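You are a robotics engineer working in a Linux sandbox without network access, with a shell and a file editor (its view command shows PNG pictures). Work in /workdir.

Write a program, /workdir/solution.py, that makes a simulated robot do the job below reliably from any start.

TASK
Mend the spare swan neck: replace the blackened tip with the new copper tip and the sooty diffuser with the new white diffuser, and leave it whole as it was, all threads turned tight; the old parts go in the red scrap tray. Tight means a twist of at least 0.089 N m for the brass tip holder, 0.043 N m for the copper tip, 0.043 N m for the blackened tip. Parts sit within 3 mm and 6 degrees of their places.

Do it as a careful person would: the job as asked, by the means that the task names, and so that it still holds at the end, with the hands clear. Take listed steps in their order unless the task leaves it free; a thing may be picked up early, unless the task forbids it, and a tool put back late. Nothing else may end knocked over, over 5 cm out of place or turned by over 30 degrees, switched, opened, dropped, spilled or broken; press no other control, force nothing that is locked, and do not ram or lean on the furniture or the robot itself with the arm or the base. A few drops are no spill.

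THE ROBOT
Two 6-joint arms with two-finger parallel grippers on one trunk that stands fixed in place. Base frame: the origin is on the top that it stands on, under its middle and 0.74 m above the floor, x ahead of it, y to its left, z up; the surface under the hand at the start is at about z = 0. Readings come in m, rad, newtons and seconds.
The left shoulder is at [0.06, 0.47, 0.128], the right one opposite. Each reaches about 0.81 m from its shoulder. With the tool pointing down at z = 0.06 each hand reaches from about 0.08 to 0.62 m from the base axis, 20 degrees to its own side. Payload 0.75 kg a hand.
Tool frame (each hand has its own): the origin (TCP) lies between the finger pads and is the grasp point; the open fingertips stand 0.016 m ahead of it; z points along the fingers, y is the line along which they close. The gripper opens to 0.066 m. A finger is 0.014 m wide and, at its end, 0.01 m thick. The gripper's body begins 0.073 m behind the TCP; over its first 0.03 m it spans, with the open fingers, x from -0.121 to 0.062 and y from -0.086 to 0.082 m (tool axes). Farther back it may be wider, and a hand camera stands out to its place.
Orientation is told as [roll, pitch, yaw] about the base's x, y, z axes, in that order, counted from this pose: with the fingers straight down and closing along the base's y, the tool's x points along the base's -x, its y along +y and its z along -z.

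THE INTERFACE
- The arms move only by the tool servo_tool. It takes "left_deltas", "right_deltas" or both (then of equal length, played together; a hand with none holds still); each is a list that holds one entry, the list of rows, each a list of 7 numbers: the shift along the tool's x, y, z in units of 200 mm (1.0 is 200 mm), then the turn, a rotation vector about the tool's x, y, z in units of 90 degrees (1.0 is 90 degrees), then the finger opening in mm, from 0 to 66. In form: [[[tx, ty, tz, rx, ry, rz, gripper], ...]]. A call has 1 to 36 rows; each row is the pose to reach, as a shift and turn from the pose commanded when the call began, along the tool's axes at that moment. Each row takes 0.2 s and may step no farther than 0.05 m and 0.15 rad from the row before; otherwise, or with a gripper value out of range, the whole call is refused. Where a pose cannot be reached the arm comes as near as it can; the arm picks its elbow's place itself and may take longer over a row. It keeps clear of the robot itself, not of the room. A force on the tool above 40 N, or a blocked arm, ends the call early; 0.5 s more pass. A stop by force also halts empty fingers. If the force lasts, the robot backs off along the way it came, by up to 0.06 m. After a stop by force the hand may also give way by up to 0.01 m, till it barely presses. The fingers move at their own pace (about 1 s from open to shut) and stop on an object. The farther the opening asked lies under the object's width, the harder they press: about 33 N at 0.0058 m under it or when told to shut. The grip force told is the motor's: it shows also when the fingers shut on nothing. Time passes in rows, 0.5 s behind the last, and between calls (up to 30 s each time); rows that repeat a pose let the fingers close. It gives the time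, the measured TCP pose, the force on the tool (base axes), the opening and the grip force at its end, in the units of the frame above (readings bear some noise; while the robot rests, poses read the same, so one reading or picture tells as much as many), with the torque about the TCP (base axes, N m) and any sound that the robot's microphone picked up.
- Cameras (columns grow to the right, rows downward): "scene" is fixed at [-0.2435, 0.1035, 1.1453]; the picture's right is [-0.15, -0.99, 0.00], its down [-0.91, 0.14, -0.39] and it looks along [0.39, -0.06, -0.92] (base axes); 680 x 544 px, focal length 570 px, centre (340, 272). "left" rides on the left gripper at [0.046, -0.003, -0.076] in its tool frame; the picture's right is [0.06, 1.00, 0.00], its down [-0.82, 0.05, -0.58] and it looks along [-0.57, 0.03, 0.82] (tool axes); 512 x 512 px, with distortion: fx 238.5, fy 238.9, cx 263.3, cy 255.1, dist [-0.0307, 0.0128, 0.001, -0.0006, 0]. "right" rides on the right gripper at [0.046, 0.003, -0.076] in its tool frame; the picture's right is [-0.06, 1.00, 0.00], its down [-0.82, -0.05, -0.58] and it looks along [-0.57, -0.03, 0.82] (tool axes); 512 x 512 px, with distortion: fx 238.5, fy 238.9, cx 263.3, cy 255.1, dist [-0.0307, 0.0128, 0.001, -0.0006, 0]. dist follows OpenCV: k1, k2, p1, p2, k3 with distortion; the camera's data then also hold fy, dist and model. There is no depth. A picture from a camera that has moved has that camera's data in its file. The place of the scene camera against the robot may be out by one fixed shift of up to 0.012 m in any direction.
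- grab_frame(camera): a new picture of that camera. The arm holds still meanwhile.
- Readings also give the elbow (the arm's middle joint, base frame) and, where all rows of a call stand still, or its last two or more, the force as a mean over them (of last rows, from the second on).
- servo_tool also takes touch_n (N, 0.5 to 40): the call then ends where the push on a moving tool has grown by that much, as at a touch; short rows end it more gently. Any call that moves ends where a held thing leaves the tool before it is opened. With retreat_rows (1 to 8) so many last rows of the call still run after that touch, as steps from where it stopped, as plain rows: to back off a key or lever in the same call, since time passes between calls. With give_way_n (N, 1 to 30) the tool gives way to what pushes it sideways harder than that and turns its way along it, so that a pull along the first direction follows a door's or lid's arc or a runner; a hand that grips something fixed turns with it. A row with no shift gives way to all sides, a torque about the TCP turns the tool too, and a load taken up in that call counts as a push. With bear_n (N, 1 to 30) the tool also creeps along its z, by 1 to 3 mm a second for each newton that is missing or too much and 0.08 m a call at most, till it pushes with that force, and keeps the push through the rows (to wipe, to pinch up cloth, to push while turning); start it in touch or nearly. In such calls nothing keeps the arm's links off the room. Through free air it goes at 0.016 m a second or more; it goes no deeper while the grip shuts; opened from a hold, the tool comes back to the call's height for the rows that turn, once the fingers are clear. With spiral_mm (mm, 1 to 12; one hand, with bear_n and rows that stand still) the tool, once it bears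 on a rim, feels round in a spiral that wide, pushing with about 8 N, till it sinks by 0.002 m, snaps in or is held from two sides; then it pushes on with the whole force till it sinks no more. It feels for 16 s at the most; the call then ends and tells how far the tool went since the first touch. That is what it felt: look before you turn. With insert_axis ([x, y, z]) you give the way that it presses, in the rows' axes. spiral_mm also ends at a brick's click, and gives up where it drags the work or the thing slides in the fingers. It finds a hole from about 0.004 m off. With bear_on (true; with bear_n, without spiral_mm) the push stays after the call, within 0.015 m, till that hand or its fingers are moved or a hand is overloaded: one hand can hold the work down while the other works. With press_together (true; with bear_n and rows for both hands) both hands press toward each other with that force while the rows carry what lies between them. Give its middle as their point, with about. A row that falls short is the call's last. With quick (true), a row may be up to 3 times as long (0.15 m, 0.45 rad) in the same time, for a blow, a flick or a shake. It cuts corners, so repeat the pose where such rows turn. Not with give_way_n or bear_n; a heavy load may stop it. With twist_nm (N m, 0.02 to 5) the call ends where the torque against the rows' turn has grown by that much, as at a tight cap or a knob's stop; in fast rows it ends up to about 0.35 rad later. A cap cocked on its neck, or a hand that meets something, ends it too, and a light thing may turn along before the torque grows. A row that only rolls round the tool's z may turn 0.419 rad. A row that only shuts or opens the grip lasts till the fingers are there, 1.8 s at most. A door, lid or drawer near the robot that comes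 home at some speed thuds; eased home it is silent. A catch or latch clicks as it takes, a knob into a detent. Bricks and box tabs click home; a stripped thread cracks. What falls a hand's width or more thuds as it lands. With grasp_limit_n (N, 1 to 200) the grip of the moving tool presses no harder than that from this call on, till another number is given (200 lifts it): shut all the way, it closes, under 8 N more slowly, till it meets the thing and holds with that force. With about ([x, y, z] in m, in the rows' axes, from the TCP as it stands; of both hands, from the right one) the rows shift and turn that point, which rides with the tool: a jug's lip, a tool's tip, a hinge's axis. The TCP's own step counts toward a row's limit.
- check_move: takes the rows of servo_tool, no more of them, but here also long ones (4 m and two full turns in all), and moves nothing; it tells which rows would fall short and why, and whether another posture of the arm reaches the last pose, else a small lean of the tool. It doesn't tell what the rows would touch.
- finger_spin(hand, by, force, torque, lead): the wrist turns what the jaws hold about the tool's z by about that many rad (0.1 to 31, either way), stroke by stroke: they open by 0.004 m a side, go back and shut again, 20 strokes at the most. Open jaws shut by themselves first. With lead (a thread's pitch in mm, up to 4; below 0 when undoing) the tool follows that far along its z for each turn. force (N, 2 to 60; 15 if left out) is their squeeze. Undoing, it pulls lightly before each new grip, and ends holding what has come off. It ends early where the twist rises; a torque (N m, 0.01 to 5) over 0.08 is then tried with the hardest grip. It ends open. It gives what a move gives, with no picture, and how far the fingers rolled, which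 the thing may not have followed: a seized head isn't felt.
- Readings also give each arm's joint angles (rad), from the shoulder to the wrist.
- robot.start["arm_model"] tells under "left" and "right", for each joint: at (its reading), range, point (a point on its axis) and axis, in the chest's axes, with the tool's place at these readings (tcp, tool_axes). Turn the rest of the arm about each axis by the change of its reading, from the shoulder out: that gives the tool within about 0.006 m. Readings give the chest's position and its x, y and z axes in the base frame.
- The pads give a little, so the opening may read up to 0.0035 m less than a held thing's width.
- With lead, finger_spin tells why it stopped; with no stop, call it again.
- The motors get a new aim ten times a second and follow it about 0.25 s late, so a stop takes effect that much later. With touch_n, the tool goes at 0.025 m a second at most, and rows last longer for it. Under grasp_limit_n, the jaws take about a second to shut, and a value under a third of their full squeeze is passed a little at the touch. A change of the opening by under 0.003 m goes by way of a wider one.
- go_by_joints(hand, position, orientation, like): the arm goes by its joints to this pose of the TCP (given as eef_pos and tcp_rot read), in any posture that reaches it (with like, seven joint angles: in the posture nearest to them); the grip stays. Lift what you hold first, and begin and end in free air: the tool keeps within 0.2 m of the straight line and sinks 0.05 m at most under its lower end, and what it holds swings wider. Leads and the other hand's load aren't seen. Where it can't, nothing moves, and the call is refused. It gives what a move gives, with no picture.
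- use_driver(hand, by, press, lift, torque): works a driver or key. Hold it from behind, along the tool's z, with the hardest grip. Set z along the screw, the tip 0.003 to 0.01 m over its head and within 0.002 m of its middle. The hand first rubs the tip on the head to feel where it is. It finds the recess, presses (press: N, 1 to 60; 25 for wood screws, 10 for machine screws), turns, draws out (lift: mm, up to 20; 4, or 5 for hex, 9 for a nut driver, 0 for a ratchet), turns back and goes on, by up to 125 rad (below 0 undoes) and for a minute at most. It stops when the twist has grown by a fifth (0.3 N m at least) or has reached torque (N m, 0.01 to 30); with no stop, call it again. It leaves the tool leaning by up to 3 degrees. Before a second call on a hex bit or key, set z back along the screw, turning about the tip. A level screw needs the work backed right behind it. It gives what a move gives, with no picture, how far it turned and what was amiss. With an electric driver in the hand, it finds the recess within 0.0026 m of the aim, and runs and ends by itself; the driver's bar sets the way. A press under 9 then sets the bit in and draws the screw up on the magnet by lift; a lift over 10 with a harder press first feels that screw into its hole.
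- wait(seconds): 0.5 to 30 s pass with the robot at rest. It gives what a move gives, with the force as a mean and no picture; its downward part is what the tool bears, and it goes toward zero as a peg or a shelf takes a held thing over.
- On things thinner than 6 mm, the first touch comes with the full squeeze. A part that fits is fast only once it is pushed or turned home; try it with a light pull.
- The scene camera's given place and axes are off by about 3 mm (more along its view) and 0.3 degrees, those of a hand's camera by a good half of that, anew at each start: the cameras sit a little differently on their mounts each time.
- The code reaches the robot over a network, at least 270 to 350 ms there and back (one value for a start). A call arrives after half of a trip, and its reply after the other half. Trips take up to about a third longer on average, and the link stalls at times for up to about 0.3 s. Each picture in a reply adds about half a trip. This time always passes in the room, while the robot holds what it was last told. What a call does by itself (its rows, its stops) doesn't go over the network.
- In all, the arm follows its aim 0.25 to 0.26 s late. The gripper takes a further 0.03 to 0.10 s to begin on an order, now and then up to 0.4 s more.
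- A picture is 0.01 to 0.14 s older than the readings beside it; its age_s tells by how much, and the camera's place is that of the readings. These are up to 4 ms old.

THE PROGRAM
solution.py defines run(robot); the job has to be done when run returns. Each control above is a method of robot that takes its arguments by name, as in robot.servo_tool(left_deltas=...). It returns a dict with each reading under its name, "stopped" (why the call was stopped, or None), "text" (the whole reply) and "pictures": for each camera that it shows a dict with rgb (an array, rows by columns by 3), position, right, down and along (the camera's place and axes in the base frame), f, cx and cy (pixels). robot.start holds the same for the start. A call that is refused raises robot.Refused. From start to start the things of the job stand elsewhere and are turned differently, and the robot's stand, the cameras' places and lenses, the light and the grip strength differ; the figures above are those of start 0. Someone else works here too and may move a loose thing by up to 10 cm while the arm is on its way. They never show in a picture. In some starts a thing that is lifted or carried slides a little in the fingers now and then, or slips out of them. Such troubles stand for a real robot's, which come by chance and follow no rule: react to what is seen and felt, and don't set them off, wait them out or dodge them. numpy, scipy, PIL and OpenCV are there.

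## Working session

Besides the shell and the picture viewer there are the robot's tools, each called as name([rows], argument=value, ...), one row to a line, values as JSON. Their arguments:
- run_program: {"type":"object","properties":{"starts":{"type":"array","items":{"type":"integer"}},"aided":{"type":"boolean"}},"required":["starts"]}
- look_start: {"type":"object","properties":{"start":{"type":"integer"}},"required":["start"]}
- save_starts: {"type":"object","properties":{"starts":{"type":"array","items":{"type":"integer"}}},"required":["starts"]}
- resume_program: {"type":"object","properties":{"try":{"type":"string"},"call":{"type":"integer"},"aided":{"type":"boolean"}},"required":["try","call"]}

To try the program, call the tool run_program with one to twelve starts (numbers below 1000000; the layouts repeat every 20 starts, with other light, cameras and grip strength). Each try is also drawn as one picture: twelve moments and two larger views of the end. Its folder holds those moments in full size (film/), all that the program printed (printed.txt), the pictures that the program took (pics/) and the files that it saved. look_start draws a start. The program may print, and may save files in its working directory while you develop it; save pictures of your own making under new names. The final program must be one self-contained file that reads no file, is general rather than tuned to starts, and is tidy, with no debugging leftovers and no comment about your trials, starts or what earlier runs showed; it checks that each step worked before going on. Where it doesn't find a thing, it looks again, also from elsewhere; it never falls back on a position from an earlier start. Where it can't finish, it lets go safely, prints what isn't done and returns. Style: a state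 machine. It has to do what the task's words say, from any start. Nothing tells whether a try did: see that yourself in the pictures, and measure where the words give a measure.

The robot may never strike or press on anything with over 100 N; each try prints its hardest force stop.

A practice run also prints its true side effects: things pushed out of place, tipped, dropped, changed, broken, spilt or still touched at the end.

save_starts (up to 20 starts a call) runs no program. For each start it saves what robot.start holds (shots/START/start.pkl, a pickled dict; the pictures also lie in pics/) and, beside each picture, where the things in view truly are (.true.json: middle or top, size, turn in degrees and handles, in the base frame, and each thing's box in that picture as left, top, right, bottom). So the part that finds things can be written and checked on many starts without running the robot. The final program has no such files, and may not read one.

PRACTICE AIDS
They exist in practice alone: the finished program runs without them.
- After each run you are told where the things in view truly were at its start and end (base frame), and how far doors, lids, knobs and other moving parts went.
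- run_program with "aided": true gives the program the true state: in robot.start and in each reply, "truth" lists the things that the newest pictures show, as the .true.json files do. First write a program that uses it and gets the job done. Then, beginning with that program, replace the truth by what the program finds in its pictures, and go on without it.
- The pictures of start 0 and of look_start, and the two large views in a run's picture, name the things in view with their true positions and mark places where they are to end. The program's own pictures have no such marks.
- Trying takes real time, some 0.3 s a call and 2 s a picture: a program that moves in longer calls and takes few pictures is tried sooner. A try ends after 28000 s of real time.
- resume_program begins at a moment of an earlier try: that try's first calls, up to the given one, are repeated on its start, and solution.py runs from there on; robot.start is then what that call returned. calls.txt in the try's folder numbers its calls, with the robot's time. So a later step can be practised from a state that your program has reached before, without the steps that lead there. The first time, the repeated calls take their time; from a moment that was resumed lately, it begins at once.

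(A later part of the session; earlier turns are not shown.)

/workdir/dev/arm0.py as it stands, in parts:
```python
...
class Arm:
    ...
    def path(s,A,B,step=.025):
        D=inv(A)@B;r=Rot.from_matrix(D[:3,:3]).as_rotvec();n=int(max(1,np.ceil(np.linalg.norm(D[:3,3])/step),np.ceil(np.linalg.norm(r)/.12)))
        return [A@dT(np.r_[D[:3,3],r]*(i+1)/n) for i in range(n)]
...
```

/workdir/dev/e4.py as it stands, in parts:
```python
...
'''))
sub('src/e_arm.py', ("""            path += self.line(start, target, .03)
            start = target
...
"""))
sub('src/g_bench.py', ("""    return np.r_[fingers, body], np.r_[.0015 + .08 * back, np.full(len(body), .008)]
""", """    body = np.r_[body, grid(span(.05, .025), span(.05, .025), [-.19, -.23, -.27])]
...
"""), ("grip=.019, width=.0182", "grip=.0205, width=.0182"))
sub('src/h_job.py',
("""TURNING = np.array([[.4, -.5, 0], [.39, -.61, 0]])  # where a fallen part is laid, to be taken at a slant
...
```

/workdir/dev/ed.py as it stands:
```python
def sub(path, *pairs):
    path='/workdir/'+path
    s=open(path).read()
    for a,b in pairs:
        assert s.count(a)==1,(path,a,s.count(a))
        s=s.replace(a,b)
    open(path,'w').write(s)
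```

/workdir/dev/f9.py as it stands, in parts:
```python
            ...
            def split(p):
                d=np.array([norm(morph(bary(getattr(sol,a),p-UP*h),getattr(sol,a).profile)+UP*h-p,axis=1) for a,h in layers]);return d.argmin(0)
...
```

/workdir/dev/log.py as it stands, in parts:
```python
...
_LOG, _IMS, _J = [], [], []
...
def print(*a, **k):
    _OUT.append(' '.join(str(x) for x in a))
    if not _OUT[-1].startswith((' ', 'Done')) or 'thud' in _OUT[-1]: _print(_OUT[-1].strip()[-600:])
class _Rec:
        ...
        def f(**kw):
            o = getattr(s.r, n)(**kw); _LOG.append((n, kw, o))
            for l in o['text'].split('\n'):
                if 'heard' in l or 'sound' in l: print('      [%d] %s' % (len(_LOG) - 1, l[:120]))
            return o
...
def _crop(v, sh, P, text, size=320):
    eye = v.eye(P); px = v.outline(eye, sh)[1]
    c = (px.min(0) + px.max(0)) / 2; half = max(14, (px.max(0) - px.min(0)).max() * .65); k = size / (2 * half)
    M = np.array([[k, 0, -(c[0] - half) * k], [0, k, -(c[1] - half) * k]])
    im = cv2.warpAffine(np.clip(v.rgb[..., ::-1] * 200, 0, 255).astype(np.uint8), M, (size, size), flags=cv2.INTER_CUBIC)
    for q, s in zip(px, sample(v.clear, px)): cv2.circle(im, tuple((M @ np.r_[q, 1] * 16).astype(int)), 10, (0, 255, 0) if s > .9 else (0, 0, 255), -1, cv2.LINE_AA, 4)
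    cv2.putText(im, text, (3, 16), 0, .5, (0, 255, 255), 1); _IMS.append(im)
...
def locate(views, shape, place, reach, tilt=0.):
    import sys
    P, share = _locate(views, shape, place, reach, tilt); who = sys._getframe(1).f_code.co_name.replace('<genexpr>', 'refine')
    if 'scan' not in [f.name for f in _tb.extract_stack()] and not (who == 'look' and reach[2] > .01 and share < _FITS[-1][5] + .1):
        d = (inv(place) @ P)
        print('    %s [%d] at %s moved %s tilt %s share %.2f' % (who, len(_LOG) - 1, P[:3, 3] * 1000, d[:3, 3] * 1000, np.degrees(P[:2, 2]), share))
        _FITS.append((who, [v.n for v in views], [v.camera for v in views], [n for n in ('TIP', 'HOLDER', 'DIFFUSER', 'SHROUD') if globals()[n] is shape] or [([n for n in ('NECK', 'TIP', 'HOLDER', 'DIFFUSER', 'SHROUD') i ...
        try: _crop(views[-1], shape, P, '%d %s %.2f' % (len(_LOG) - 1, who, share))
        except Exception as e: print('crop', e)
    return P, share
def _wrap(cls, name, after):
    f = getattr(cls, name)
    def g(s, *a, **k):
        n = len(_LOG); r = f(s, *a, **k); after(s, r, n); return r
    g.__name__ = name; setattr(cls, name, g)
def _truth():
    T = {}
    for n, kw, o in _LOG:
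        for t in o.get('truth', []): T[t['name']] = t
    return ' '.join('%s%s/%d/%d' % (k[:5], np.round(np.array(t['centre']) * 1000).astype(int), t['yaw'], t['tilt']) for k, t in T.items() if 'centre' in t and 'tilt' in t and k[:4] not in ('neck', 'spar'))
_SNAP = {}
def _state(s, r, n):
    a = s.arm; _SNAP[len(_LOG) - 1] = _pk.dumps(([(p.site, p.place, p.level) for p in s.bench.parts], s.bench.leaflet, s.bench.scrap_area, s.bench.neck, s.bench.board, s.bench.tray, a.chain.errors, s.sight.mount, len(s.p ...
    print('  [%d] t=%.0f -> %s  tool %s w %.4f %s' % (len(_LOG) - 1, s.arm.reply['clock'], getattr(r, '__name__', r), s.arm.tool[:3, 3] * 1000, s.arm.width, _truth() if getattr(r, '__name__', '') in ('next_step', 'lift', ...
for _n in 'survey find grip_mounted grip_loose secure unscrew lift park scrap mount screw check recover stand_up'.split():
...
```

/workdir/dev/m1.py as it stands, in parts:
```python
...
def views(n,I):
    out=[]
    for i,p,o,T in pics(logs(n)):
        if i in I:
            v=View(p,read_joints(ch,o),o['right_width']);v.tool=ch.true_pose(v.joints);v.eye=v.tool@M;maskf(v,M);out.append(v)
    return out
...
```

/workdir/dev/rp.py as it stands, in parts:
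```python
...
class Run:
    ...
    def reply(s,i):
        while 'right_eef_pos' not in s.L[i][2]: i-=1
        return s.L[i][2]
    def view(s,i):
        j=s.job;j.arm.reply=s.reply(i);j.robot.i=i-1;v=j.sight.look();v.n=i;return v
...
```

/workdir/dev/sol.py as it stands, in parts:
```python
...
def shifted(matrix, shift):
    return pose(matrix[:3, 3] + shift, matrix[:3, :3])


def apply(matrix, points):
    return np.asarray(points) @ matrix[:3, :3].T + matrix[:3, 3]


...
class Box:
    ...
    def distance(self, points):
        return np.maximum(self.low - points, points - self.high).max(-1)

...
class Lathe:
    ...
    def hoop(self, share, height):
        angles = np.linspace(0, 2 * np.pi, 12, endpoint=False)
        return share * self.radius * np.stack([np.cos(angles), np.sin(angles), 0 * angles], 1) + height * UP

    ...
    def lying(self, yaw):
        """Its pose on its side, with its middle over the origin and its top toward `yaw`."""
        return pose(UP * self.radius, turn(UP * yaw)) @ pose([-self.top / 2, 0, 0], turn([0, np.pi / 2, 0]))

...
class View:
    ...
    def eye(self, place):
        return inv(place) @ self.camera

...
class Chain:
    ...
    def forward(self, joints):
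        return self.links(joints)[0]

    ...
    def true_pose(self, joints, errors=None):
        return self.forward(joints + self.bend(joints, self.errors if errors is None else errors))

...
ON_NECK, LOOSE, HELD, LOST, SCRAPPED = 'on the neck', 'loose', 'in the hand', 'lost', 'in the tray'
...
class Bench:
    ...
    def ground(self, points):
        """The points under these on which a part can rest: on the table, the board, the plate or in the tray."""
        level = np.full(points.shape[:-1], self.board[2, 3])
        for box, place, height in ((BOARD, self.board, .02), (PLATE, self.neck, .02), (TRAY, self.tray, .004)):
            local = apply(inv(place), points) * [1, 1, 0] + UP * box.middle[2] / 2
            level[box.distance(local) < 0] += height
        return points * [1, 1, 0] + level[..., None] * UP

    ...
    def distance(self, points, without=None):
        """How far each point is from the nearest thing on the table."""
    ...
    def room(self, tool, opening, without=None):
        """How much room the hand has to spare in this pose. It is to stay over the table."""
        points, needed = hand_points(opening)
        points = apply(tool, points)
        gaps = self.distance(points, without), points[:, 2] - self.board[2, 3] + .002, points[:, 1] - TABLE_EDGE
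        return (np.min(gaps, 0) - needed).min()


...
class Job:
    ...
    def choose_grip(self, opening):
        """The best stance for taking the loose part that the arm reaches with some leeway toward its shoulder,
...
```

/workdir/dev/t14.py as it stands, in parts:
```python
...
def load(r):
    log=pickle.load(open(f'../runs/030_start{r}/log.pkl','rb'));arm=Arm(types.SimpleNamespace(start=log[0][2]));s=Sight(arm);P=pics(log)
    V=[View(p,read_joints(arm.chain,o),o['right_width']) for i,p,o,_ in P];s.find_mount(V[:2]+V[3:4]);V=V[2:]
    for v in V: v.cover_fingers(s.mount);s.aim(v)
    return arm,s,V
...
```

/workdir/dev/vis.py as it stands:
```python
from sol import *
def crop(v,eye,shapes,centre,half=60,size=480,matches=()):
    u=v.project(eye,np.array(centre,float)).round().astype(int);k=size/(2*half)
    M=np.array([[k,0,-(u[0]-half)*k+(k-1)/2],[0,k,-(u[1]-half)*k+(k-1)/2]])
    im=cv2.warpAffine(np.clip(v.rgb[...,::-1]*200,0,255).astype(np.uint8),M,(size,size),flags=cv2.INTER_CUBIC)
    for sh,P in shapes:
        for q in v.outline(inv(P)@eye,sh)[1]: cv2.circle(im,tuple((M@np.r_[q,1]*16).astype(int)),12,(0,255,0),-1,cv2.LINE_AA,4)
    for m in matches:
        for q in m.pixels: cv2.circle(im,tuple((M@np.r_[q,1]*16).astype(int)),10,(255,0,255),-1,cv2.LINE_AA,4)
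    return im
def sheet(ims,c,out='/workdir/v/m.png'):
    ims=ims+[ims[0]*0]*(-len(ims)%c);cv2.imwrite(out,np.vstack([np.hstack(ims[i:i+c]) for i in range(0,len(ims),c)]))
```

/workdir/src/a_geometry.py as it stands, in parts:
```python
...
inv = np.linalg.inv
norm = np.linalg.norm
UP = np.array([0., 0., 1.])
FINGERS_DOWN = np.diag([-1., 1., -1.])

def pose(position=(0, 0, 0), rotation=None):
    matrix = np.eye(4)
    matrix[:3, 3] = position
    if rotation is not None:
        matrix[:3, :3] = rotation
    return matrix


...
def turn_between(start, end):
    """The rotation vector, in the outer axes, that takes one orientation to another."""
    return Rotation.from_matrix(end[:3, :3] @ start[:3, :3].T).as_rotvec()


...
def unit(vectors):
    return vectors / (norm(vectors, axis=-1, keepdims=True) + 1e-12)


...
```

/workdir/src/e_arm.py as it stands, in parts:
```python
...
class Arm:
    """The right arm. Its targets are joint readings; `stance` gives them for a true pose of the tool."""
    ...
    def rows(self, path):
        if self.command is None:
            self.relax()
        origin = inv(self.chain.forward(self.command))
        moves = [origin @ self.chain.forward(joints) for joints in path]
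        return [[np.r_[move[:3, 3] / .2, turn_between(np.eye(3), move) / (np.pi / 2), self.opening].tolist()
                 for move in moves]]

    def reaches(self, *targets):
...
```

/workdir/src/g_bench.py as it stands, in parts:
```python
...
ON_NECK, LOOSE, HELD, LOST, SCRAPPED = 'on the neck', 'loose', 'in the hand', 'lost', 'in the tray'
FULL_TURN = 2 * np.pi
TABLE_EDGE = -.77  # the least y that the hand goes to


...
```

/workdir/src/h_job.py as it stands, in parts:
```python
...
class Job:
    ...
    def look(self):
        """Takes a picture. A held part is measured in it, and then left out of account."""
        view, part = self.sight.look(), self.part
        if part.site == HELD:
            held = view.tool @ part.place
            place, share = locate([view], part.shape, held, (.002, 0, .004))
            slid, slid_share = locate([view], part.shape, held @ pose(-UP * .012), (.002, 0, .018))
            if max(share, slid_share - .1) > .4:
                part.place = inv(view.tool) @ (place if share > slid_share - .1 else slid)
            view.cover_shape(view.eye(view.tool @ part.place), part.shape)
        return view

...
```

View /workdir/v/m.png

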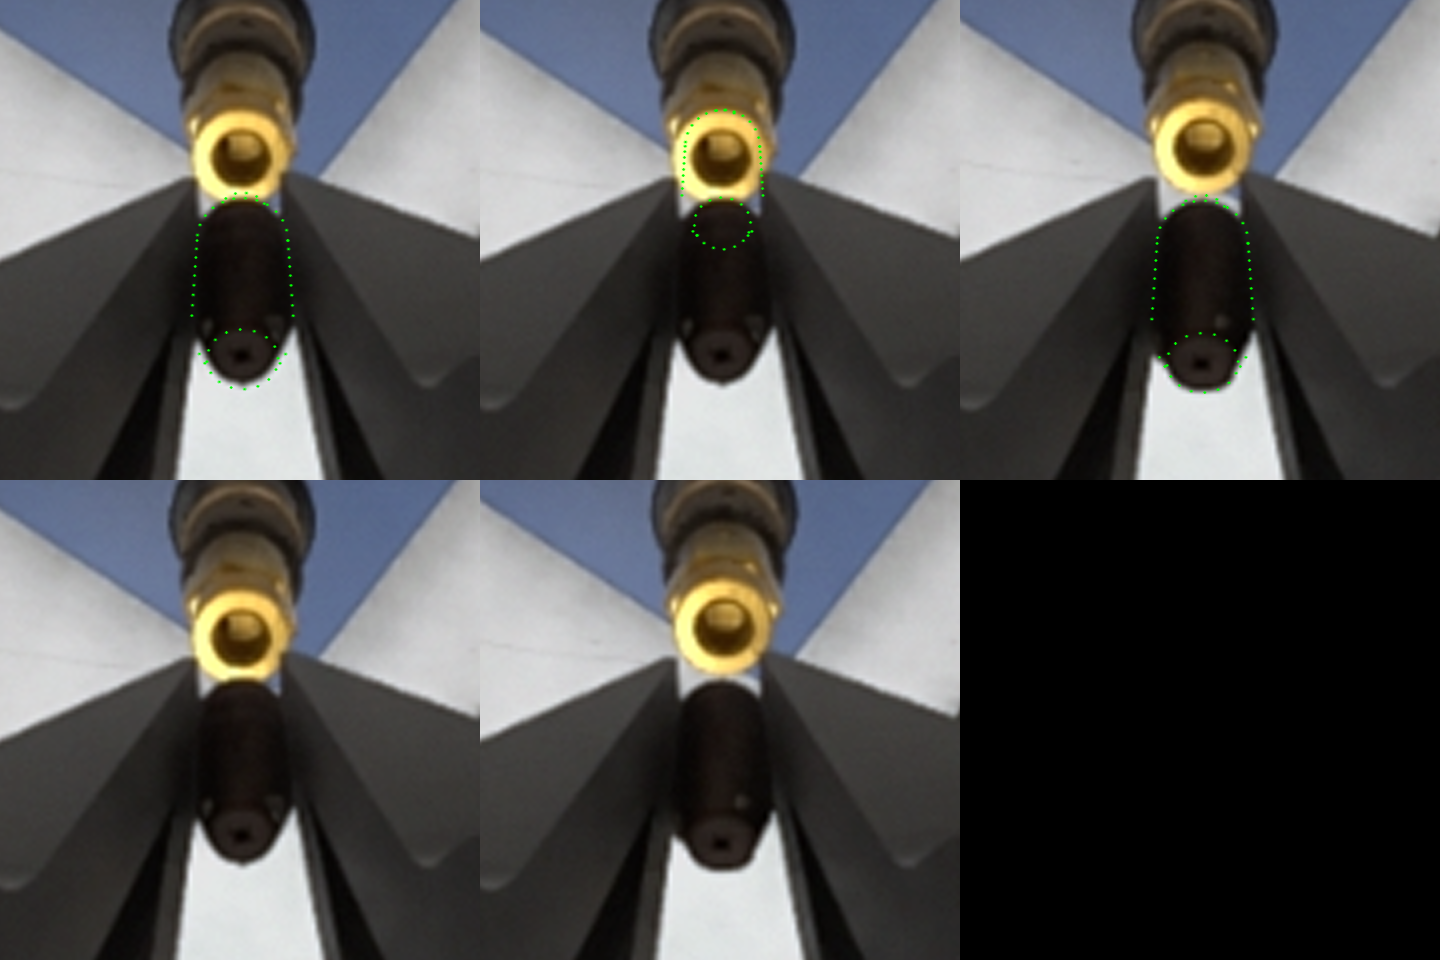

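```bash
cd /workdir/dev; cat > e6.py <<'E'
from ed import sub
sub('src/h_job.py', ('''            held = view.tool @ part.place
            place, share = locate([view], part.shape, held, (.002, 0, .004))
            slid, slid_share = locate([view], part.shape, held @ pose(-UP * .012), (.002, 0, .018))
''', '''            held = view.tool @ part.place
            slide = np.clip(part.shape.top + .01 - inv(part.place)[2, 3], .004, .03)  # as far as the pads still hold it
            place, share = locate([view], part.shape, held, (.002, 0, .004))
            slid, slid_share = locate([view], part.shape, held @ pose(-UP * slide / 2), (.002, 0, slide / 2))
'''))
sub('src/e_arm.py', ('''        origin = inv(self.chain.forward(self.command))
        moves = [origin @ self.chain.forward(joints) for joints in path]
        return [[np.r_[move[:3, 3] / .2, turn_between(np.eye(3), move) / (np.pi / 2), self.opening].tolist()
                 for move in moves]]
''', '''        origin, rows, last = inv(self.chain.forward(self.command)), [], np.zeros(3)
        for joints in path:
            move = origin @ self.chain.forward(joints)
            short = turn_between(np.eye(3), move)
            last = min(short, short - FULL_TURN * unit(short), key=lambda vector: norm(vector - last))
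            rows.append(np.r_[move[:3, 3] / .2, last / (np.pi / 2), self.opening].tolist())
        return [rows]
'''))
sub('src/g_bench.py', ('FULL_TURN = 2 * np.pi\n',''))
sub('src/a_geometry.py', ('UP = np.array([0., 0., 1.])\n','FULL_TURN = 2 * np.pi\nUP = np.array([0., 0., 1.])\n'))
E
python3 e6.py
cat > x3.py <<'E'

# drop harness: opens the fingers for a moment in mid-carry
_HAZ = globals().get('HAZARD', .007)
_rows0, _DROPS = Arm.rows, {}
def _rows(s, path):
    import sys
    rows = _rows0(s, path); job = _J[0]; part = job.part; key = (len(job.plan), part.name)
    if sys._getframe(1).f_code.co_name == 'play' and part.site == HELD and len(path) > 7 and _DROPS.get(key, 0) < 1 + (part is job.bench.shroud):
        rng = np.random.default_rng(int(s.reply['clock'] * 1000)); hits = np.flatnonzero(rng.random(len(path) - 5) < _HAZ)
        if len(hits):
            _DROPS[key] = _DROPS.get(key, 0) + 1
            for r in rows[0][hits[0]:hits[0] + 4]: r[6] = part.width * 1000 + 12
            print('DROP [%d] %s at %s' % (len(_LOG), part.name, (s.chain.true_pose(path[hits[0] + 2]) @ part.place)[:3, 3] * 1000))
    return rows
Arm.rows = _rows
E
cd ..; sed -i "s/and not (who == 'look' and reach\[2\] > .01 and share/and not (who == 'look' and reach[2] != .004 and share/" dev/log.py
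python3 - <<'E'
s=open('/workdir/dev/log.py').read()
s=s.replace("""    if 'scan' not in [f.name for f in _tb.extract_stack()] and""","""    if who != 'refine' and 'scan' not in [f.name for f in _tb.extract_stack()] and""")
s=s.replace("def _wrap(cls, name, after):","""_refine = refine
def refine(views, shape, place, reach):
    P, share = _refine(views, shape, place, reach)
    if len(views) > 1:
        print('    refine [%d] at %s moved %s axis %s share %.2f' % (len(_LOG) - 1, P[:3, 3] * 1000, (P - place)[:3, 3] * 1000, P[:3, 2] * 100, share))
        try: _crop(views[-1], shape, P, '%d refine %.2f' % (len(_LOG) - 1, share))
        except Exception as e: print('crop', e)
    return P, share
def _wrap(cls, name, after):""")
s=s.replace("_truth() if getattr(r, '__name__', '') in ('next_step', 'lift', 'grip_loose') else ''","_truth(s.part if getattr(r, '__name__', '') != 'next_step' else None) if getattr(r, '__name__', '') in ('next_step', 'lift', 'grip_loose', 'find') else ''")
s=s.replace("def _truth():","def _truth(part=None):").replace("and k[:4] not in ('neck', 'spar'))","and k[:4] not in ('neck', 'spar') and (part is None or part.name in k))")
open('/workdir/dev/log.py','w').write(s)
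E
python3 dev/build.py dev/log.py dev/x3.py
```

```text
(no output)
```

run_program(starts=[2,4,5,7,9,17], aided=true)

```text
start 2: the program ran to its end; ended at 1473 s after 674 calls; force stops 0; side effects: none; picture: runs/041_start2/film.png
truly, at the start (base frame, m): swan neck holder middle [0.197, -0.062, 0.075], turned -143.0 degrees; white diffuser middle [0.168, -0.227, 0.028], turned -92.0 degrees; copper tip middle [0.087, -0.198, 0.015], turned -148.0 degrees; nickel gas shroud middle [0.176, -0.078, 0.154], turned -143.0 degrees; blackened tip middle [0.176, -0.078, 0.179], turned -143.0 degrees; red scrap tray top [0.137, 0.149, 0.004], turned -69.0 degrees; spares board middle [0.167, -0.255, 0.013], turned -92.0 degrees; neck leaflet middle [0.449, -0.071, 0.133], turned -101.0 degrees
truly, at the end (base frame, m): swan neck holder middle [0.196, -0.064, 0.075], turned -142.0 degrees; copper tip middle [0.176, -0.08, 0.179], turned -31.0 degrees; nickel gas shroud middle [0.176, -0.08, 0.154], turned -91.0 degrees; blackened tip middle [0.13, 0.16, 0.009], turned 173.0 degrees; sooty diffuser middle [0.145, 0.136, 0.012], turned 132.0 degrees; red scrap tray top [0.136, 0.152, 0.004], turned -69.0 degrees; spares board middle [0.168, -0.254, 0.013], turned -92.0 degrees; neck leaflet middle [0.449, -0.071, 0.133], turned -101.0 degrees
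DROP [42] shroud at [ 270.2 -420.    85.5]
[42] heard: thud
park: the part has slipped out of the fingers
DROP [287] sooty diffuser at [173.5  70.6 195.3]
[287] heard: thud
scrap: the part has slipped out of the fingers
mount: the hand does not come to its place
DROP [664] shroud at [173.1 -78.  141.4]
cpu 57 calls 675 pics 111

start 4: the program ran to its end; ended at 1214 s after 565 calls; force stops 0; side effects: none; picture: runs/041_start4/film.png
truly, at the start (base frame, m): swan neck holder middle [0.226, -0.046, 0.075], turned -75.0 degrees; white diffuser middle [0.145, -0.201, 0.028], turned -109.0 degrees; copper tip middle [0.038, -0.262, 0.015], turned -25.0 degrees; nickel gas shroud middle [0.233, -0.072, 0.154], turned -75.0 degrees; blackened tip middle [0.233, -0.072, 0.179], turned -75.0 degrees; red scrap tray top [0.126, 0.138, 0.004], turned -86.0 degrees; neck leaflet middle [0.45, -0.092, 0.133], turned -86.0 degrees; spares board middle [0.135, -0.227, 0.013], turned -109.0 degrees
truly, at the end (base frame, m): swan neck holder middle [0.226, -0.048, 0.075], turned -76.0 degrees; nickel gas shroud middle [0.232, -0.073, 0.154], turned -74.0 degrees; blackened tip middle [0.125, 0.149, 0.009], turned -8.0 degrees; sooty diffuser middle [0.131, 0.12, 0.012], turned -57.0 degrees; red scrap tray top [0.126, 0.142, 0.004], turned -86.0 degrees; spares board middle [0.135, -0.227, 0.013], turned -109.0 degrees; neck leaflet middle [0.45, -0.092, 0.133], turned -86.0 degrees
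cpu 41 calls 566 pics 89

start 5: the program ran to its end; ended at 1377 s after 636 calls; force stops 0; side effects: none; picture: runs/041_start5/film.png
truly, at the start (base frame, m): swan neck holder middle [0.22, -0.056, 0.075], turned -85.0 degrees; white diffuser middle [0.143, -0.214, 0.028], turned -107.0 degrees; copper tip middle [0.127, -0.135, 0.015], turned 86.0 degrees; nickel gas shroud middle [0.222, -0.082, 0.154], turned -85.0 degrees; blackened tip middle [0.222, -0.082, 0.179], turned -85.0 degrees; red scrap tray top [0.153, 0.133, 0.004], turned -71.0 degrees; neck leaflet middle [0.422, -0.091, 0.133], turned -97.0 degrees; spares board middle [0.134, -0.241, 0.013], turned -107.0 degrees
truly, at the end (base frame, m): swan neck holder middle [0.22, -0.057, 0.075], turned -86.0 degrees; nickel gas shroud middle [0.222, -0.083, 0.154], turned -85.0 degrees; blackened tip middle [0.146, 0.14, 0.009], turned -8.0 degrees; sooty diffuser middle [0.156, 0.121, 0.012], turned -70.0 degrees; red scrap tray top [0.153, 0.135, 0.004], turned -71.0 degrees; spares board middle [0.134, -0.242, 0.013], turned -107.0 degrees; neck leaflet middle [0.425, -0.091, 0.133], turned -97.0 degrees
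DROP [40] shroud at [ 264.2 -393.5  219.4]
[40] heard: thud
park: the part has slipped out of the fingers
DROP [354] tip holder at [ 249.5 -242.5  218.9]
[354] heard: thud
mount: the part has slipped out of the fingers
cpu 56 calls 637 pics 109

start 7: the program ran to its end; ended at 1250 s after 582 calls; force stops 0; side effects: none; picture: runs/041_start7/film.png
truly, at the start (base frame, m): swan neck holder middle [0.183, -0.07, 0.075], turned -78.0 degrees; white diffuser middle [0.129, -0.233, 0.028], turned -83.0 degrees; copper tip middle [0.205, -0.198, 0.015], turned 97.0 degrees; nickel gas shroud middle [0.189, -0.096, 0.154], turned -78.0 degrees; blackened tip middle [0.189, -0.096, 0.179], turned -78.0 degrees; red scrap tray top [0.148, 0.121, 0.004], turned -83.0 degrees; spares board middle [0.132, -0.261, 0.013], turned -83.0 degrees; neck leaflet middle [0.42, -0.067, 0.133], turned -103.0 degrees
truly, at the end (base frame, m): swan neck holder middle [0.183, -0.072, 0.075], turned -79.0 degrees; copper tip middle [0.188, -0.098, 0.179], turned 32.0 degrees; nickel gas shroud middle [0.188, -0.098, 0.154], turned -75.0 degrees; blackened tip middle [0.115, 0.111, 0.009], turned 3.0 degrees; sooty diffuser middle [0.153, 0.107, 0.012], turned -70.0 degrees; red scrap tray top [0.148, 0.122, 0.004], turned -83.0 degrees; spares board middle [0.132, -0.261, 0.013], turned -83.0 degrees; neck leaflet middle [0.42, -0.067, 0.133], turned -103.0 degrees
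DROP [39] shroud at [ 215.6 -202.4  223.2]
park: the part has slipped out of the fingers
park: the shroud does not stand where it was put
DROP [181] blackened tip at [148.8 148.9  34. ]
scrap: the part has slipped out of the fingers
cpu 45 calls 583 pics 102

start 9: the program ran to its end; ended at 694 s after 302 calls; force stops 0; side effects: tn old tip was dropped, not set down; picture: runs/041_start9/film.png
truly, at the start (base frame, m): swan neck holder middle [0.174, -0.059, 0.075], turned -112.0 degrees; white diffuser middle [0.167, -0.218, 0.028], turned -91.0 degrees; nickel gas shroud middle [0.164, -0.084, 0.154], turned -112.0 degrees; red scrap tray top [0.112, 0.154, 0.004], turned -112.0 degrees; spares board middle [0.166, -0.246, 0.013], turned -91.0 degrees; neck leaflet middle [0.448, -0.074, 0.133], turned -81.0 degrees
truly, at the end (base frame, m): swan neck holder middle [0.174, -0.059, 0.075], turned -112.0 degrees; white diffuser middle [0.167, -0.218, 0.028], turned -91.0 degrees; brass tip holder middle [0.164, -0.084, 0.157], turned -124.0 degrees; nickel gas shroud middle [0.274, -0.413, 0.042], turned 29.0 degrees; blackened tip middle [0.188, 0.031, 0.005], turned -130.0 degrees; sooty diffuser middle [0.164, -0.084, 0.136], turned -112.0 degrees; red scrap tray top [0.112, 0.154, 0.004], turned -112.0 degrees; spares board middle [0.166, -0.246, 0.013], turned -91.0 degrees; neck leaflet middle [0.448, -0.074, 0.133], turned -81.0 degrees
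DROP [40] shroud at [ 267.  -420.6  219.2]
[40] heard: thud
park: the part has slipped out of the fingers
DROP [179] blackened tip at [176.8 -58.3 223.8]
[179] heard: thud
scrap: the part has slipped out of the fingers
grip_loose: the hand cannot get at the blackened tip
find: row 2 steps farther than a row can; nothing moved
grip_loose: the hand cannot get at the blackened tip
grip_loose: the hand cannot get at the blackened tip
grip_loose: the hand cannot get at the blackened tip
grip_loose: the hand cannot get at the blackened tip
grip_loose: the hand cannot get at the blackened tip
grip_loose: the hand cannot get at the blackened tip
find: row 2 steps farther than a row can; nothing moved
grip_loose: the hand cannot get at the blackened tip
grip_loose: the hand cannot get at the blackened tip
find: row 2 steps farther than a row can; nothing moved
Not done: scrap the blackened tip; take the holder off; scrap the sooty diffuser; fit the white diffuser; screw the holder on; screw the copper tip in; push the shroud on
cpu 38 calls 300 pics 60

start 17: the program ran to its end; ended at 1243 s after 573 calls; force stops 0; side effects: none; picture: runs/041_start17/film.png
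truly, at the start (base frame, m): swan neck holder middle [0.203, -0.057, 0.075], turned -40.0 degrees; white diffuser middle [0.104, -0.238, 0.028], turned -89.0 degrees; copper tip middle [0.207, -0.204, 0.015], turned 79.0 degrees; nickel gas shroud middle [0.223, -0.074, 0.154], turned -40.0 degrees; blackened tip middle [0.223, -0.074, 0.179], turned -40.0 degrees; red scrap tray top [0.168, 0.143, 0.004], turned -87.0 degrees; spares board middle [0.105, -0.266, 0.013], turned -89.0 degrees; neck leaflet middle [0.449, -0.04, 0.133], turned -81.0 degrees
truly, at the end (base frame, m): swan neck holder middle [0.203, -0.059, 0.075], turned -42.0 degrees; copper tip middle [0.222, -0.077, 0.179], turned -67.0 degrees; nickel gas shroud middle [0.222, -0.077, 0.154], turned -39.0 degrees; blackened tip middle [0.167, 0.154, 0.009], turned -12.0 degrees; sooty diffuser middle [0.171, 0.124, 0.012], turned -26.0 degrees; red scrap tray top [0.169, 0.147, 0.004], turned -87.0 degrees; spares board middle [0.105, -0.266, 0.013], turned -89.0 degrees; neck leaflet middle [0.449, -0.04, 0.133], turned -81.0 degrees
DROP [238] white diffuser at [ 115.5 -234.3  138. ]
mount: the part has slipped out of the fingers
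cpu 46 calls 574 pics 96
```

```bash
cd /workdir; grep -A32 'DROP \[179' runs/041_start9/detail.txt | cut -c1-200; grep -B12 -A22 'does not come' runs/041_start2/detail.txt | cut -c1-200;  grep -B14 -A12 'does not stand' runs/041_start7/detail.txt | cut -c1-200
```

```text
DROP [179] blackened tip at [176.8 -58.3 223.8]
      [179] heard: thud
scrap: the part has slipped out of the fingers
  [182] t=424 -> find  tool [206.1 -12.5 270. ] w 0.0211 black[188  31   5]/-130/90
    shows_on_neck [190] at [168.5 -87.1 160.7] moved [-1.4  0.1 -2.8] tilt [0. 0.] share 0.29
    tray area 3 [119.1 150.1   0. ]
    candidates [195] [([184.0, 36.0, 2.0], [0.7, -0.7, 0.0]), ([184.0, 36.0, 2.0], [0.8, -0.6, 0.0]), ([184.0, 36.0, 2.0], [0.8, -0.6, 0.0])]
    refine [200] at [182.9  36.    2.7] moved [-1.4  0.3  1. ] axis [ 76.2 -64.7   1.2] share 0.83
  [200] t=471 -> grip_loose  tool [196.1  26.5 138.9] w 0.0500 black[188  31   5]/-130/90
grip_loose: the hand cannot get at the blackened tip
  [203] t=476 -> find  tool [197.   25.7 161.2] w 0.0619 black[188  31   5]/-130/90
find: row 2 steps farther than a row can; nothing moved
  [209] t=491 -> find  tool [189.9  12.  251.4] w 0.0618 black[188  31   5]/-130/90
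    refine [214] at [182.8  36.1   2.5] moved [-0.1  0.1 -0.2] axis [ 74.3 -66.9   1.8] share 0.82
  [214] t=500 -> grip_loose  tool [194.6  25.2 138.9] w 0.0500 black[188  31   5]/-130/90
grip_loose: the hand cannot get at the blackened tip
  [217] t=506 -> find  tool [195.2  23.6 159.3] w 0.0619 black[188  31   5]/-130/90
    refine [224] at [182.8  36.    2. ] moved [-0.  -0.2 -0.5] axis [ 75.4 -65.7   2.2] share 0.84
  [224] t=523 -> grip_loose  tool [194.5  26.6 143.1] w 0.0502 black[188  31   5]/-130/90
grip_loose: the hand cannot get at the blackened tip
  [227] t=529 -> find  tool [195.2  26.6 164.8] w 0.0621 black[188  31   5]/-130/90
    refine [234] at [182.9  36.3   2.6] moved [0.1 0.3 0.5] axis [ 74.7 -66.4   2.7] share 0.85
  [234] t=546 -> grip_loose  tool [193.9  25.8 139.1] w 0.0501 black[188  31   5]/-130/90
grip_loose: the hand cannot get at the blackened tip
  [237] t=552 -> find  tool [194.6  25.8 160.9] w 0.0622 black[188  31   5]/-130/90
    refine [244] at [182.6  36.1   2.3] moved [-0.2 -0.2 -0.2] axis [ 75.8 -65.2   2.9] share 0.84
  [244] t=569 -> grip_loose  tool [194.2  27.1 140.1] w 0.0500 black[188  31   5]/-130/90
grip_loose: the hand cannot get at the blackened tip
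  [247] t=574 -> find  tool [194.3  28.2 164.9] w 0.0620 black[188  31   5]/-130/90
    refine [254] at [182.2  36.4   0.3] moved [-0.4  0.3 -2. ] axis [ 75.7 -65.3   2.9] share 0.81
  [254] t=591 -> grip_loose  tool [193.4  26.1 138.6] w 0.0499 black[188  31   5]/-130/90
grip_loose: the hand cannot get at the blackened tip
  [257] t=598 -> find  tool [194.1  25.6 161.6] w 0.0621 black[188  31   5]/-130/90
  [608] t=1328 -> check  tool [172.5 -78.3 187.6] w 0.0285 
    shows_on_neck [616] at [173.3 -78.2 161. ] moved [ 0.6 -0.9 -2.5] tilt [-0.  0.] share 0.76
  [616] t=1343 -> next_step  tool [174.8 -79.2 221.8] w 0.0285 swan [196 -64  75]/-142/0 white[175 -81 136]/-50/0 coppe[175 -80 179]/-31/0 nicke[ 270 -421   42]/-152/0 black[130 160   9]/173/90 red s[
Done: screw the copper tip in
    refine [623] at [ 269.4 -420.8   -1.4] moved [ 1.3  0.1 -1.3] axis [  0.6   0.1 100. ] share 0.77
  [623] t=1363 -> grip_loose  tool [ 269.2 -420.7  140.3] w 0.0506 nicke[ 270 -421   42]/-152/0
    grip 1 [0.23, -0.28, 2.5, 0.0, 0.91, 0.01] z [-0.0, -0.0, -1.0] room 30.3
    grip_loose [629] at [ 269.6 -420.4   -1.4] moved [ 0.3  0.3 -0. ] tilt [0.3 0.1] share 0.69
  [635] t=1388 -> lift  tool [ 268.9 -420.6   51.3] w 0.0263 nicke[ 270 -421   42]/-152/0
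    look [638] at [ 268.7 -421.3   25.1] moved [-0.1 -0.   1. ] tilt [1.5 0.4] share 0.68
  [638] t=1393 -> deliver  tool [ 269.2 -421.1   76.9] w 0.0263 
    look [641] at [175.6 -78.5 214.1] moved [-0. -0.  0.] tilt [0.6 0.3] share 0.79
mount: the hand does not come to its place
  [655] t=1425 -> deliver  tool [175.1 -80.2 273.1] w 0.0263 
    look [657] at [174.4 -77.2 213.6] moved [ 0.  -0.  -0.1] tilt [-0.2 -0.1] share 0.79
    look [661] at [173.7 -78.3 200.7] moved [ 0. -0. -0.] tilt [0.  0.1] share 0.81
    track_neck [661] at [173.  -78.2  -2.5] moved [ 0.6 -0.8 -0. ] tilt [-0.  0.] share 0.81
DROP [664] shroud at [173.1 -78.  141.4]
      [664] heard: snap
    lower left -1.1 calls 1 [False]
  [667] t=1453 -> check  tool [173.3 -78.3 175. ] w 0.0462 
    shows_on_neck [672] at [173.3 -78.  109.1] moved [  0.5  -1.1 -16.4] tilt [-0.  0.] share 0.91
  [672] t=1465 -> next_step  tool [174.  -78.7 252.7] w 0.0462 swan [196 -64  75]/-142/0 white[175 -81 136]/-50/0 coppe[176 -80 179]/-31/0 nicke[176 -80 154]/-91/0 black[130 160   9]/173/90 red s[136 
Done: push the shroud on
cpu 57 calls 675 pics 111
    look [37] at [192.7 -93.1 204.6] moved [ 0.3 -0.   1.2] tilt [0.2 0.5] share 0.82
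  [37] t=93 -> deliver  tool [192.8 -92.9 256.4] w 0.0270 
DROP [39] shroud at [ 215.6 -202.4  223.2]
park: the part has slipped out of the fingers
  [42] t=105 -> find  tool [ 268.5 -421.2  288.5] w 0.0386 nicke[190 -98 166]/-76/4
    shows_on_neck [47] at [193.3 -92.1 109.3] moved [  0.9  -0.3 -16.6] tilt [ 0. -0.] share 0.49
  [47] t=118 -> grip_mounted  tool [193.  -91.2 253.5] w 0.0499 
    track_neck [52] at [193.5 -91.9  -2. ] moved [1.3 1.  0. ] tilt [ 0. -0.] share 0.47
  [57] t=137 -> lift  tool [193.2 -92.1 163.4] w 0.0272 nicke[188 -98 166]/-76/3
    look [60] at [192.7 -91.2 205.6] moved [1.3 0.  2.9] tilt [0.3 0.4] share 0.24
  [60] t=143 -> deliver  tool [192.5 -92.1 255.7] w 0.0272 
    look [64] at [ 271.  -419.6   18.1] moved [ 2.2 -0.   1.9] tilt [0.3 0.1] share 0.34
    set_down [54.6, 55.3, 53.9, 52.0, 50.7, 49.6, 48.1, 46.3, 44.8, 44.2] [1.8, 0.4, -1.1]
    park [78] at [ 272.2 -418.8   -8.3] moved [2.8 0.4 0. ] tilt [ 0.3 -0. ] share 0.33
park: the shroud does not stand where it was put
  [82] t=180 -> find  tool [ 268.5 -420.1  151.1] w 0.0582 nicke[ 260 -424   42]/-133/0
    refine [89] at [ 269.2 -419.4   -1.4] moved [-0.4  0.4  6.9] axis [  0.5  -0.  100. ] share 0.79
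  [89] t=195 -> grip_loose  tool [ 270.4 -420.4  140.1] w 0.0500 nicke[ 260 -424   42]/-133/0
    grip 1 [0.24, -0.28, 2.5, -0.04, 0.96, 0.02] z [-0.0, -0.0, -1.0] room 37.7
    grip_loose [95] at [ 269.8 -419.5   -1.4] moved [ 0.5 -0.3  0. ] tilt [ 0.3 -0. ] share 0.74
  [99] t=216 -> lift  tool [ 270.1 -418.9   52.1] w 0.0268 nicke[ 260 -423   42]/-133/0
    look [102] at [ 267.7 -418.8   24.5] moved [-0.2 -0.   1.1] tilt [0.4 0. ] share 0.83
  [102] t=221 -> deliver  tool [ 268.5 -418.7   76.9] w 0.0268 
    look [104] at [ 268.8 -420.1   17.1] moved [-0. -0.  0.] tilt [0.3 0. ] share 0.77
    set_down [54.0, 55.2, 53.2, 51.3, 51.2, 51.1, 51.0] [-5.0, -3.6, 22.5]
    park [115] at [ 269.5 -420.3   -0.7] moved [-0.6  0.2 -0. ] tilt [-0.  0.] share 0.76
  [115] t=238 -> next_step  tool [ 269.8 -420.9  113.2] w 0.0473 swan [183 -70  75]/-78/0 white[ 129 -233   28]/-83/0 coppe[ 205 -198   15]/97/0 nicke[ 260 -425   42]/-133/0 black[189 -96 179]/-78/0 b
```

View /workdir/runs/041_start9/film.png

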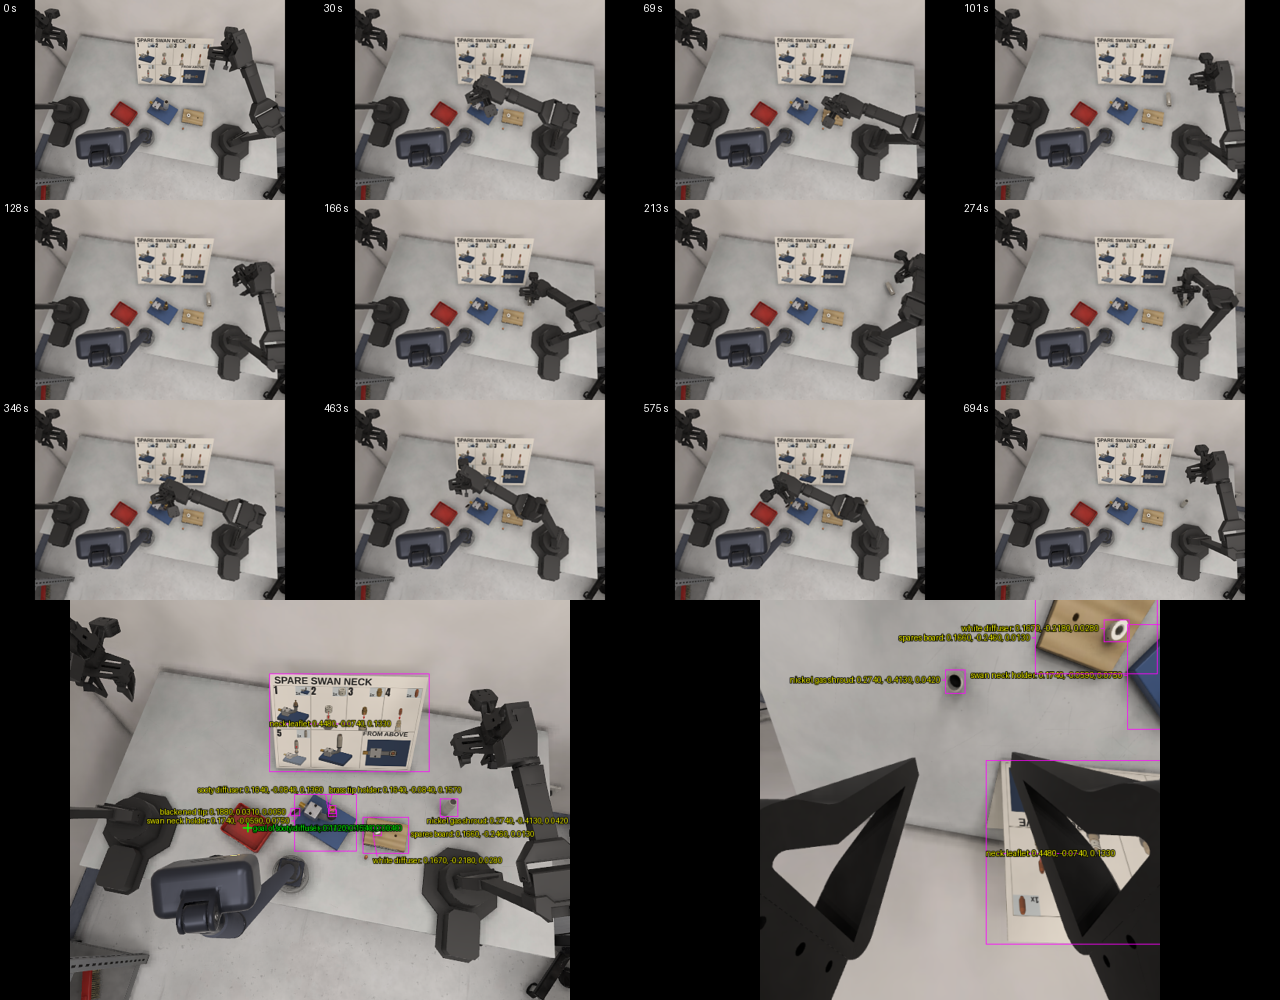

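```bash
cd /workdir/dev; cat > t50.py <<'E'
import pickle,glob,numpy as np
tot=0
for d in sorted(glob.glob('/workdir/runs/0[34]*')):
    try: L=pickle.load(open(d+'/log.pkl','rb'))
    except Exception: continue
    if d.split('/')[-1][:3]=='041': continue
    w=None;o=[];held={}
    for i,(n,kw,r) in enumerate(L):
        if 'right_width' not in r: continue
        g=kw['right_deltas'][0][-1][6] if 'right_deltas' in kw else None
        if g==0 and w and w[1]==0 and w[0]>.006 and r['right_width']<.003:
            o.append('%d:w%.0f %s->%s'%(i,w[0]*1e3,np.round(np.array(w[2])*100).astype(int).tolist(),np.round(np.array(r['right_eef_pos'])*100).astype(int).tolist()))
        w=(r['right_width'],g,r['right_eef_pos'])
    print(d.split('/')[-1],len(L),'; '.join(o))
E
python3 t50.py; python3 - <<'E'
import pickle,numpy as np
L=pickle.load(open('/workdir/runs/041_start9/log.pkl','rb'))
for i in range(200,210): print(i,L[i][0],L[i][2].get('right_eef_pos'),L[i][2].get('right_joint angles'))
E
```

```text
030_start1 74 
030_start10 59 
030_start11 59 
030_start13 59 
030_start14 59 
030_start16 74 
030_start19 59 
030_start25 59 
030_start3 74 
030_start38 59 
030_start7 59 
030_start9 59 
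031_start2 30 
032_start2 458 
032_start4 196 
032_start6 448 
033_start0 291 
033_start1 46 41:w27 [27, -44, 27]->[27, -45, 8]
033_start10 208 
033_start19 43 39:w27 [18, -10, 27]->[26, -41, 27]
033_start3 104 
033_start5 498 
033_start7 497 493:w27 [26, -43, 8]->[26, -43, 27]
033_start9 219 
035_start13 130 
035_start14 118 
035_start18 106 
035_start2 113 
035_start4 121 
035_start6 101 
036_start0 527 
036_start1 719 
036_start11 541 166:w14 [28, -54, 24]->[27, -54, 4]
036_start19 555 
036_start3 647 
036_start5 508 
037_start19 223 
038_start1 161 
039_start1 586 
039_start10 499 
039_start15 594 
039_start19 225 
039_start3 862 39:w27 [27, -42, 27]->[27, -42, 19]; 530:w9 [28, -54, 5]->[28, -54, 24]; 676:w26 [28, -42, 8]->[28, -42, 24]; 743:w26 [26, -38, 4]->[26, -38, 22]
039_start8 544 493:w27 [27, -43, 8]->[27, -43, 26]
040_start10 548 
040_start12 529 
040_start16 512 
040_start17 538 38:w27 [23, -8, 27]->[26, -42, 27]; 68:w27 [40, -58, 23]->[40, -58, 4]; 99:w27 [40, -58, 3]->[40, -58, 4]
040_start19 571 525:w27 [27, -53, 27]->[19, -15, 26]
040_start3 589 
200 grab_frame None None
201 go_by_joints [0.1847, 0.0327, 0.142] [1.304, 0.576, 0.0, 1.016, 0.061, 1.529, -0.995]
202 servo_tool [0.1852, 0.0325, 0.1422] [1.304, 0.574, 0.0, 1.016, 0.058, 1.529, -0.995]
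203 servo_tool [0.1857, 0.0318, 0.1643] [1.304, 0.572, 0.0, 0.944, 0.054, 1.599, -0.995]
204 servo_tool [0.1849, 0.0331, 0.1641] [1.304, 0.572, 0.0, 0.946, 0.059, 1.593, -0.995]
205 servo_tool [0.1809, 0.0172, 0.2383] [1.304, 0.555, 0.0, 0.726, 0.061, 1.833, -0.986]
206 servo_tool [0.179, 0.0185, 0.2305] [1.307, 0.562, 0.0, 0.74, 0.065, 1.822, 1.012]
207 go_by_joints [0.1795, 0.0189, 0.2304] [1.307, 0.562, 0.0, 0.74, 0.061, 1.82, 1.012]
208 servo_tool [0.1789, 0.0182, 0.2308] [1.307, 0.562, 0.0, 0.74, 0.063, 1.826, 1.012]
209 servo_tool [0.1792, 0.0172, 0.2546] [1.307, 0.606, 0.0, 0.578, 0.063, 1.939, 1.014]
```

```bash
cd /workdir/dev; cat > t51.py <<'E'
from rp import *
# share of lying poses for which a grip with room exists
rng=np.random.default_rng(0);res={}
for run in ('040_start3','040_start10','040_start12','040_start16','040_start17','040_start19','041_start2','041_start4','041_start9'):
  R=Run(run);j=R.job;b=j.bench;a=j.arm;j.surveyed=True;a.reply=R.reply(24);a.reaches=lambda *a:True
  b.new_diffuser.site=b.new_tip.site=LOST;b.shroud.site=LOST
  for part in (b.shroud,b.new_tip):
    j.part=part;j.goal=j.mount;n=0
    while n<12:
        c=np.r_[b.neck[:2,3]+rng.uniform([-.1,-.2],[.12,.1]),0];P=shifted(part.shape.lying(rng.uniform(0,6.28)),b.ground(c[None])[0])
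        H=apply(P,np.r_[part.shape.hull,part.shape.hoop(1,part.shape.top/2)]);part.site=LOST
        if b.distance(H+UP*.002).min()<0 or np.ptp(b.ground(H)[:,2])>0 or b.distance(H+UP*.002).min()>.04: continue
        n+=1;part.site,part.place=LOOSE,P;j.grips=[];t=time.process_time()
        try:
            g,h,*o=j.choose_grip(*([part.width+.016] if len(sys.argv)>1 else []));room=b.room(a.chain.true_pose(g),o[0] if o else part.width+.016,part)
        except Trouble: room=-1
        res.setdefault(part.name,[]).append((room,b.distance(H+UP*.002).min(),P[2,3]>part.shape.radius+.01,time.process_time()-t));part.site=LOST
for k,v in res.items():
    v=np.array(v)
    for on in (0,1):
        w=v[v[:,2]==on];print(k,'raised' if on else 'table',len(w),'none %.2f'%(w[:,0]<-.5).mean(),'tight %.2f'%(w[:,0]<-.002).mean(),'time %.1f'%w[:,3].max())
E
time python3 t51.py old
```

```text
shroud table 107 none 0.17 tight 0.21 time 0.5
shroud raised 1 none 0.00 tight 0.00 time 0.5
copper tip table 90 none 0.53 tight 0.56 time 0.3
copper tip raised 18 none 0.44 tight 0.44 time 0.3
real	1m15.658s
user	1m12.516s
sys	0m3.193s
```

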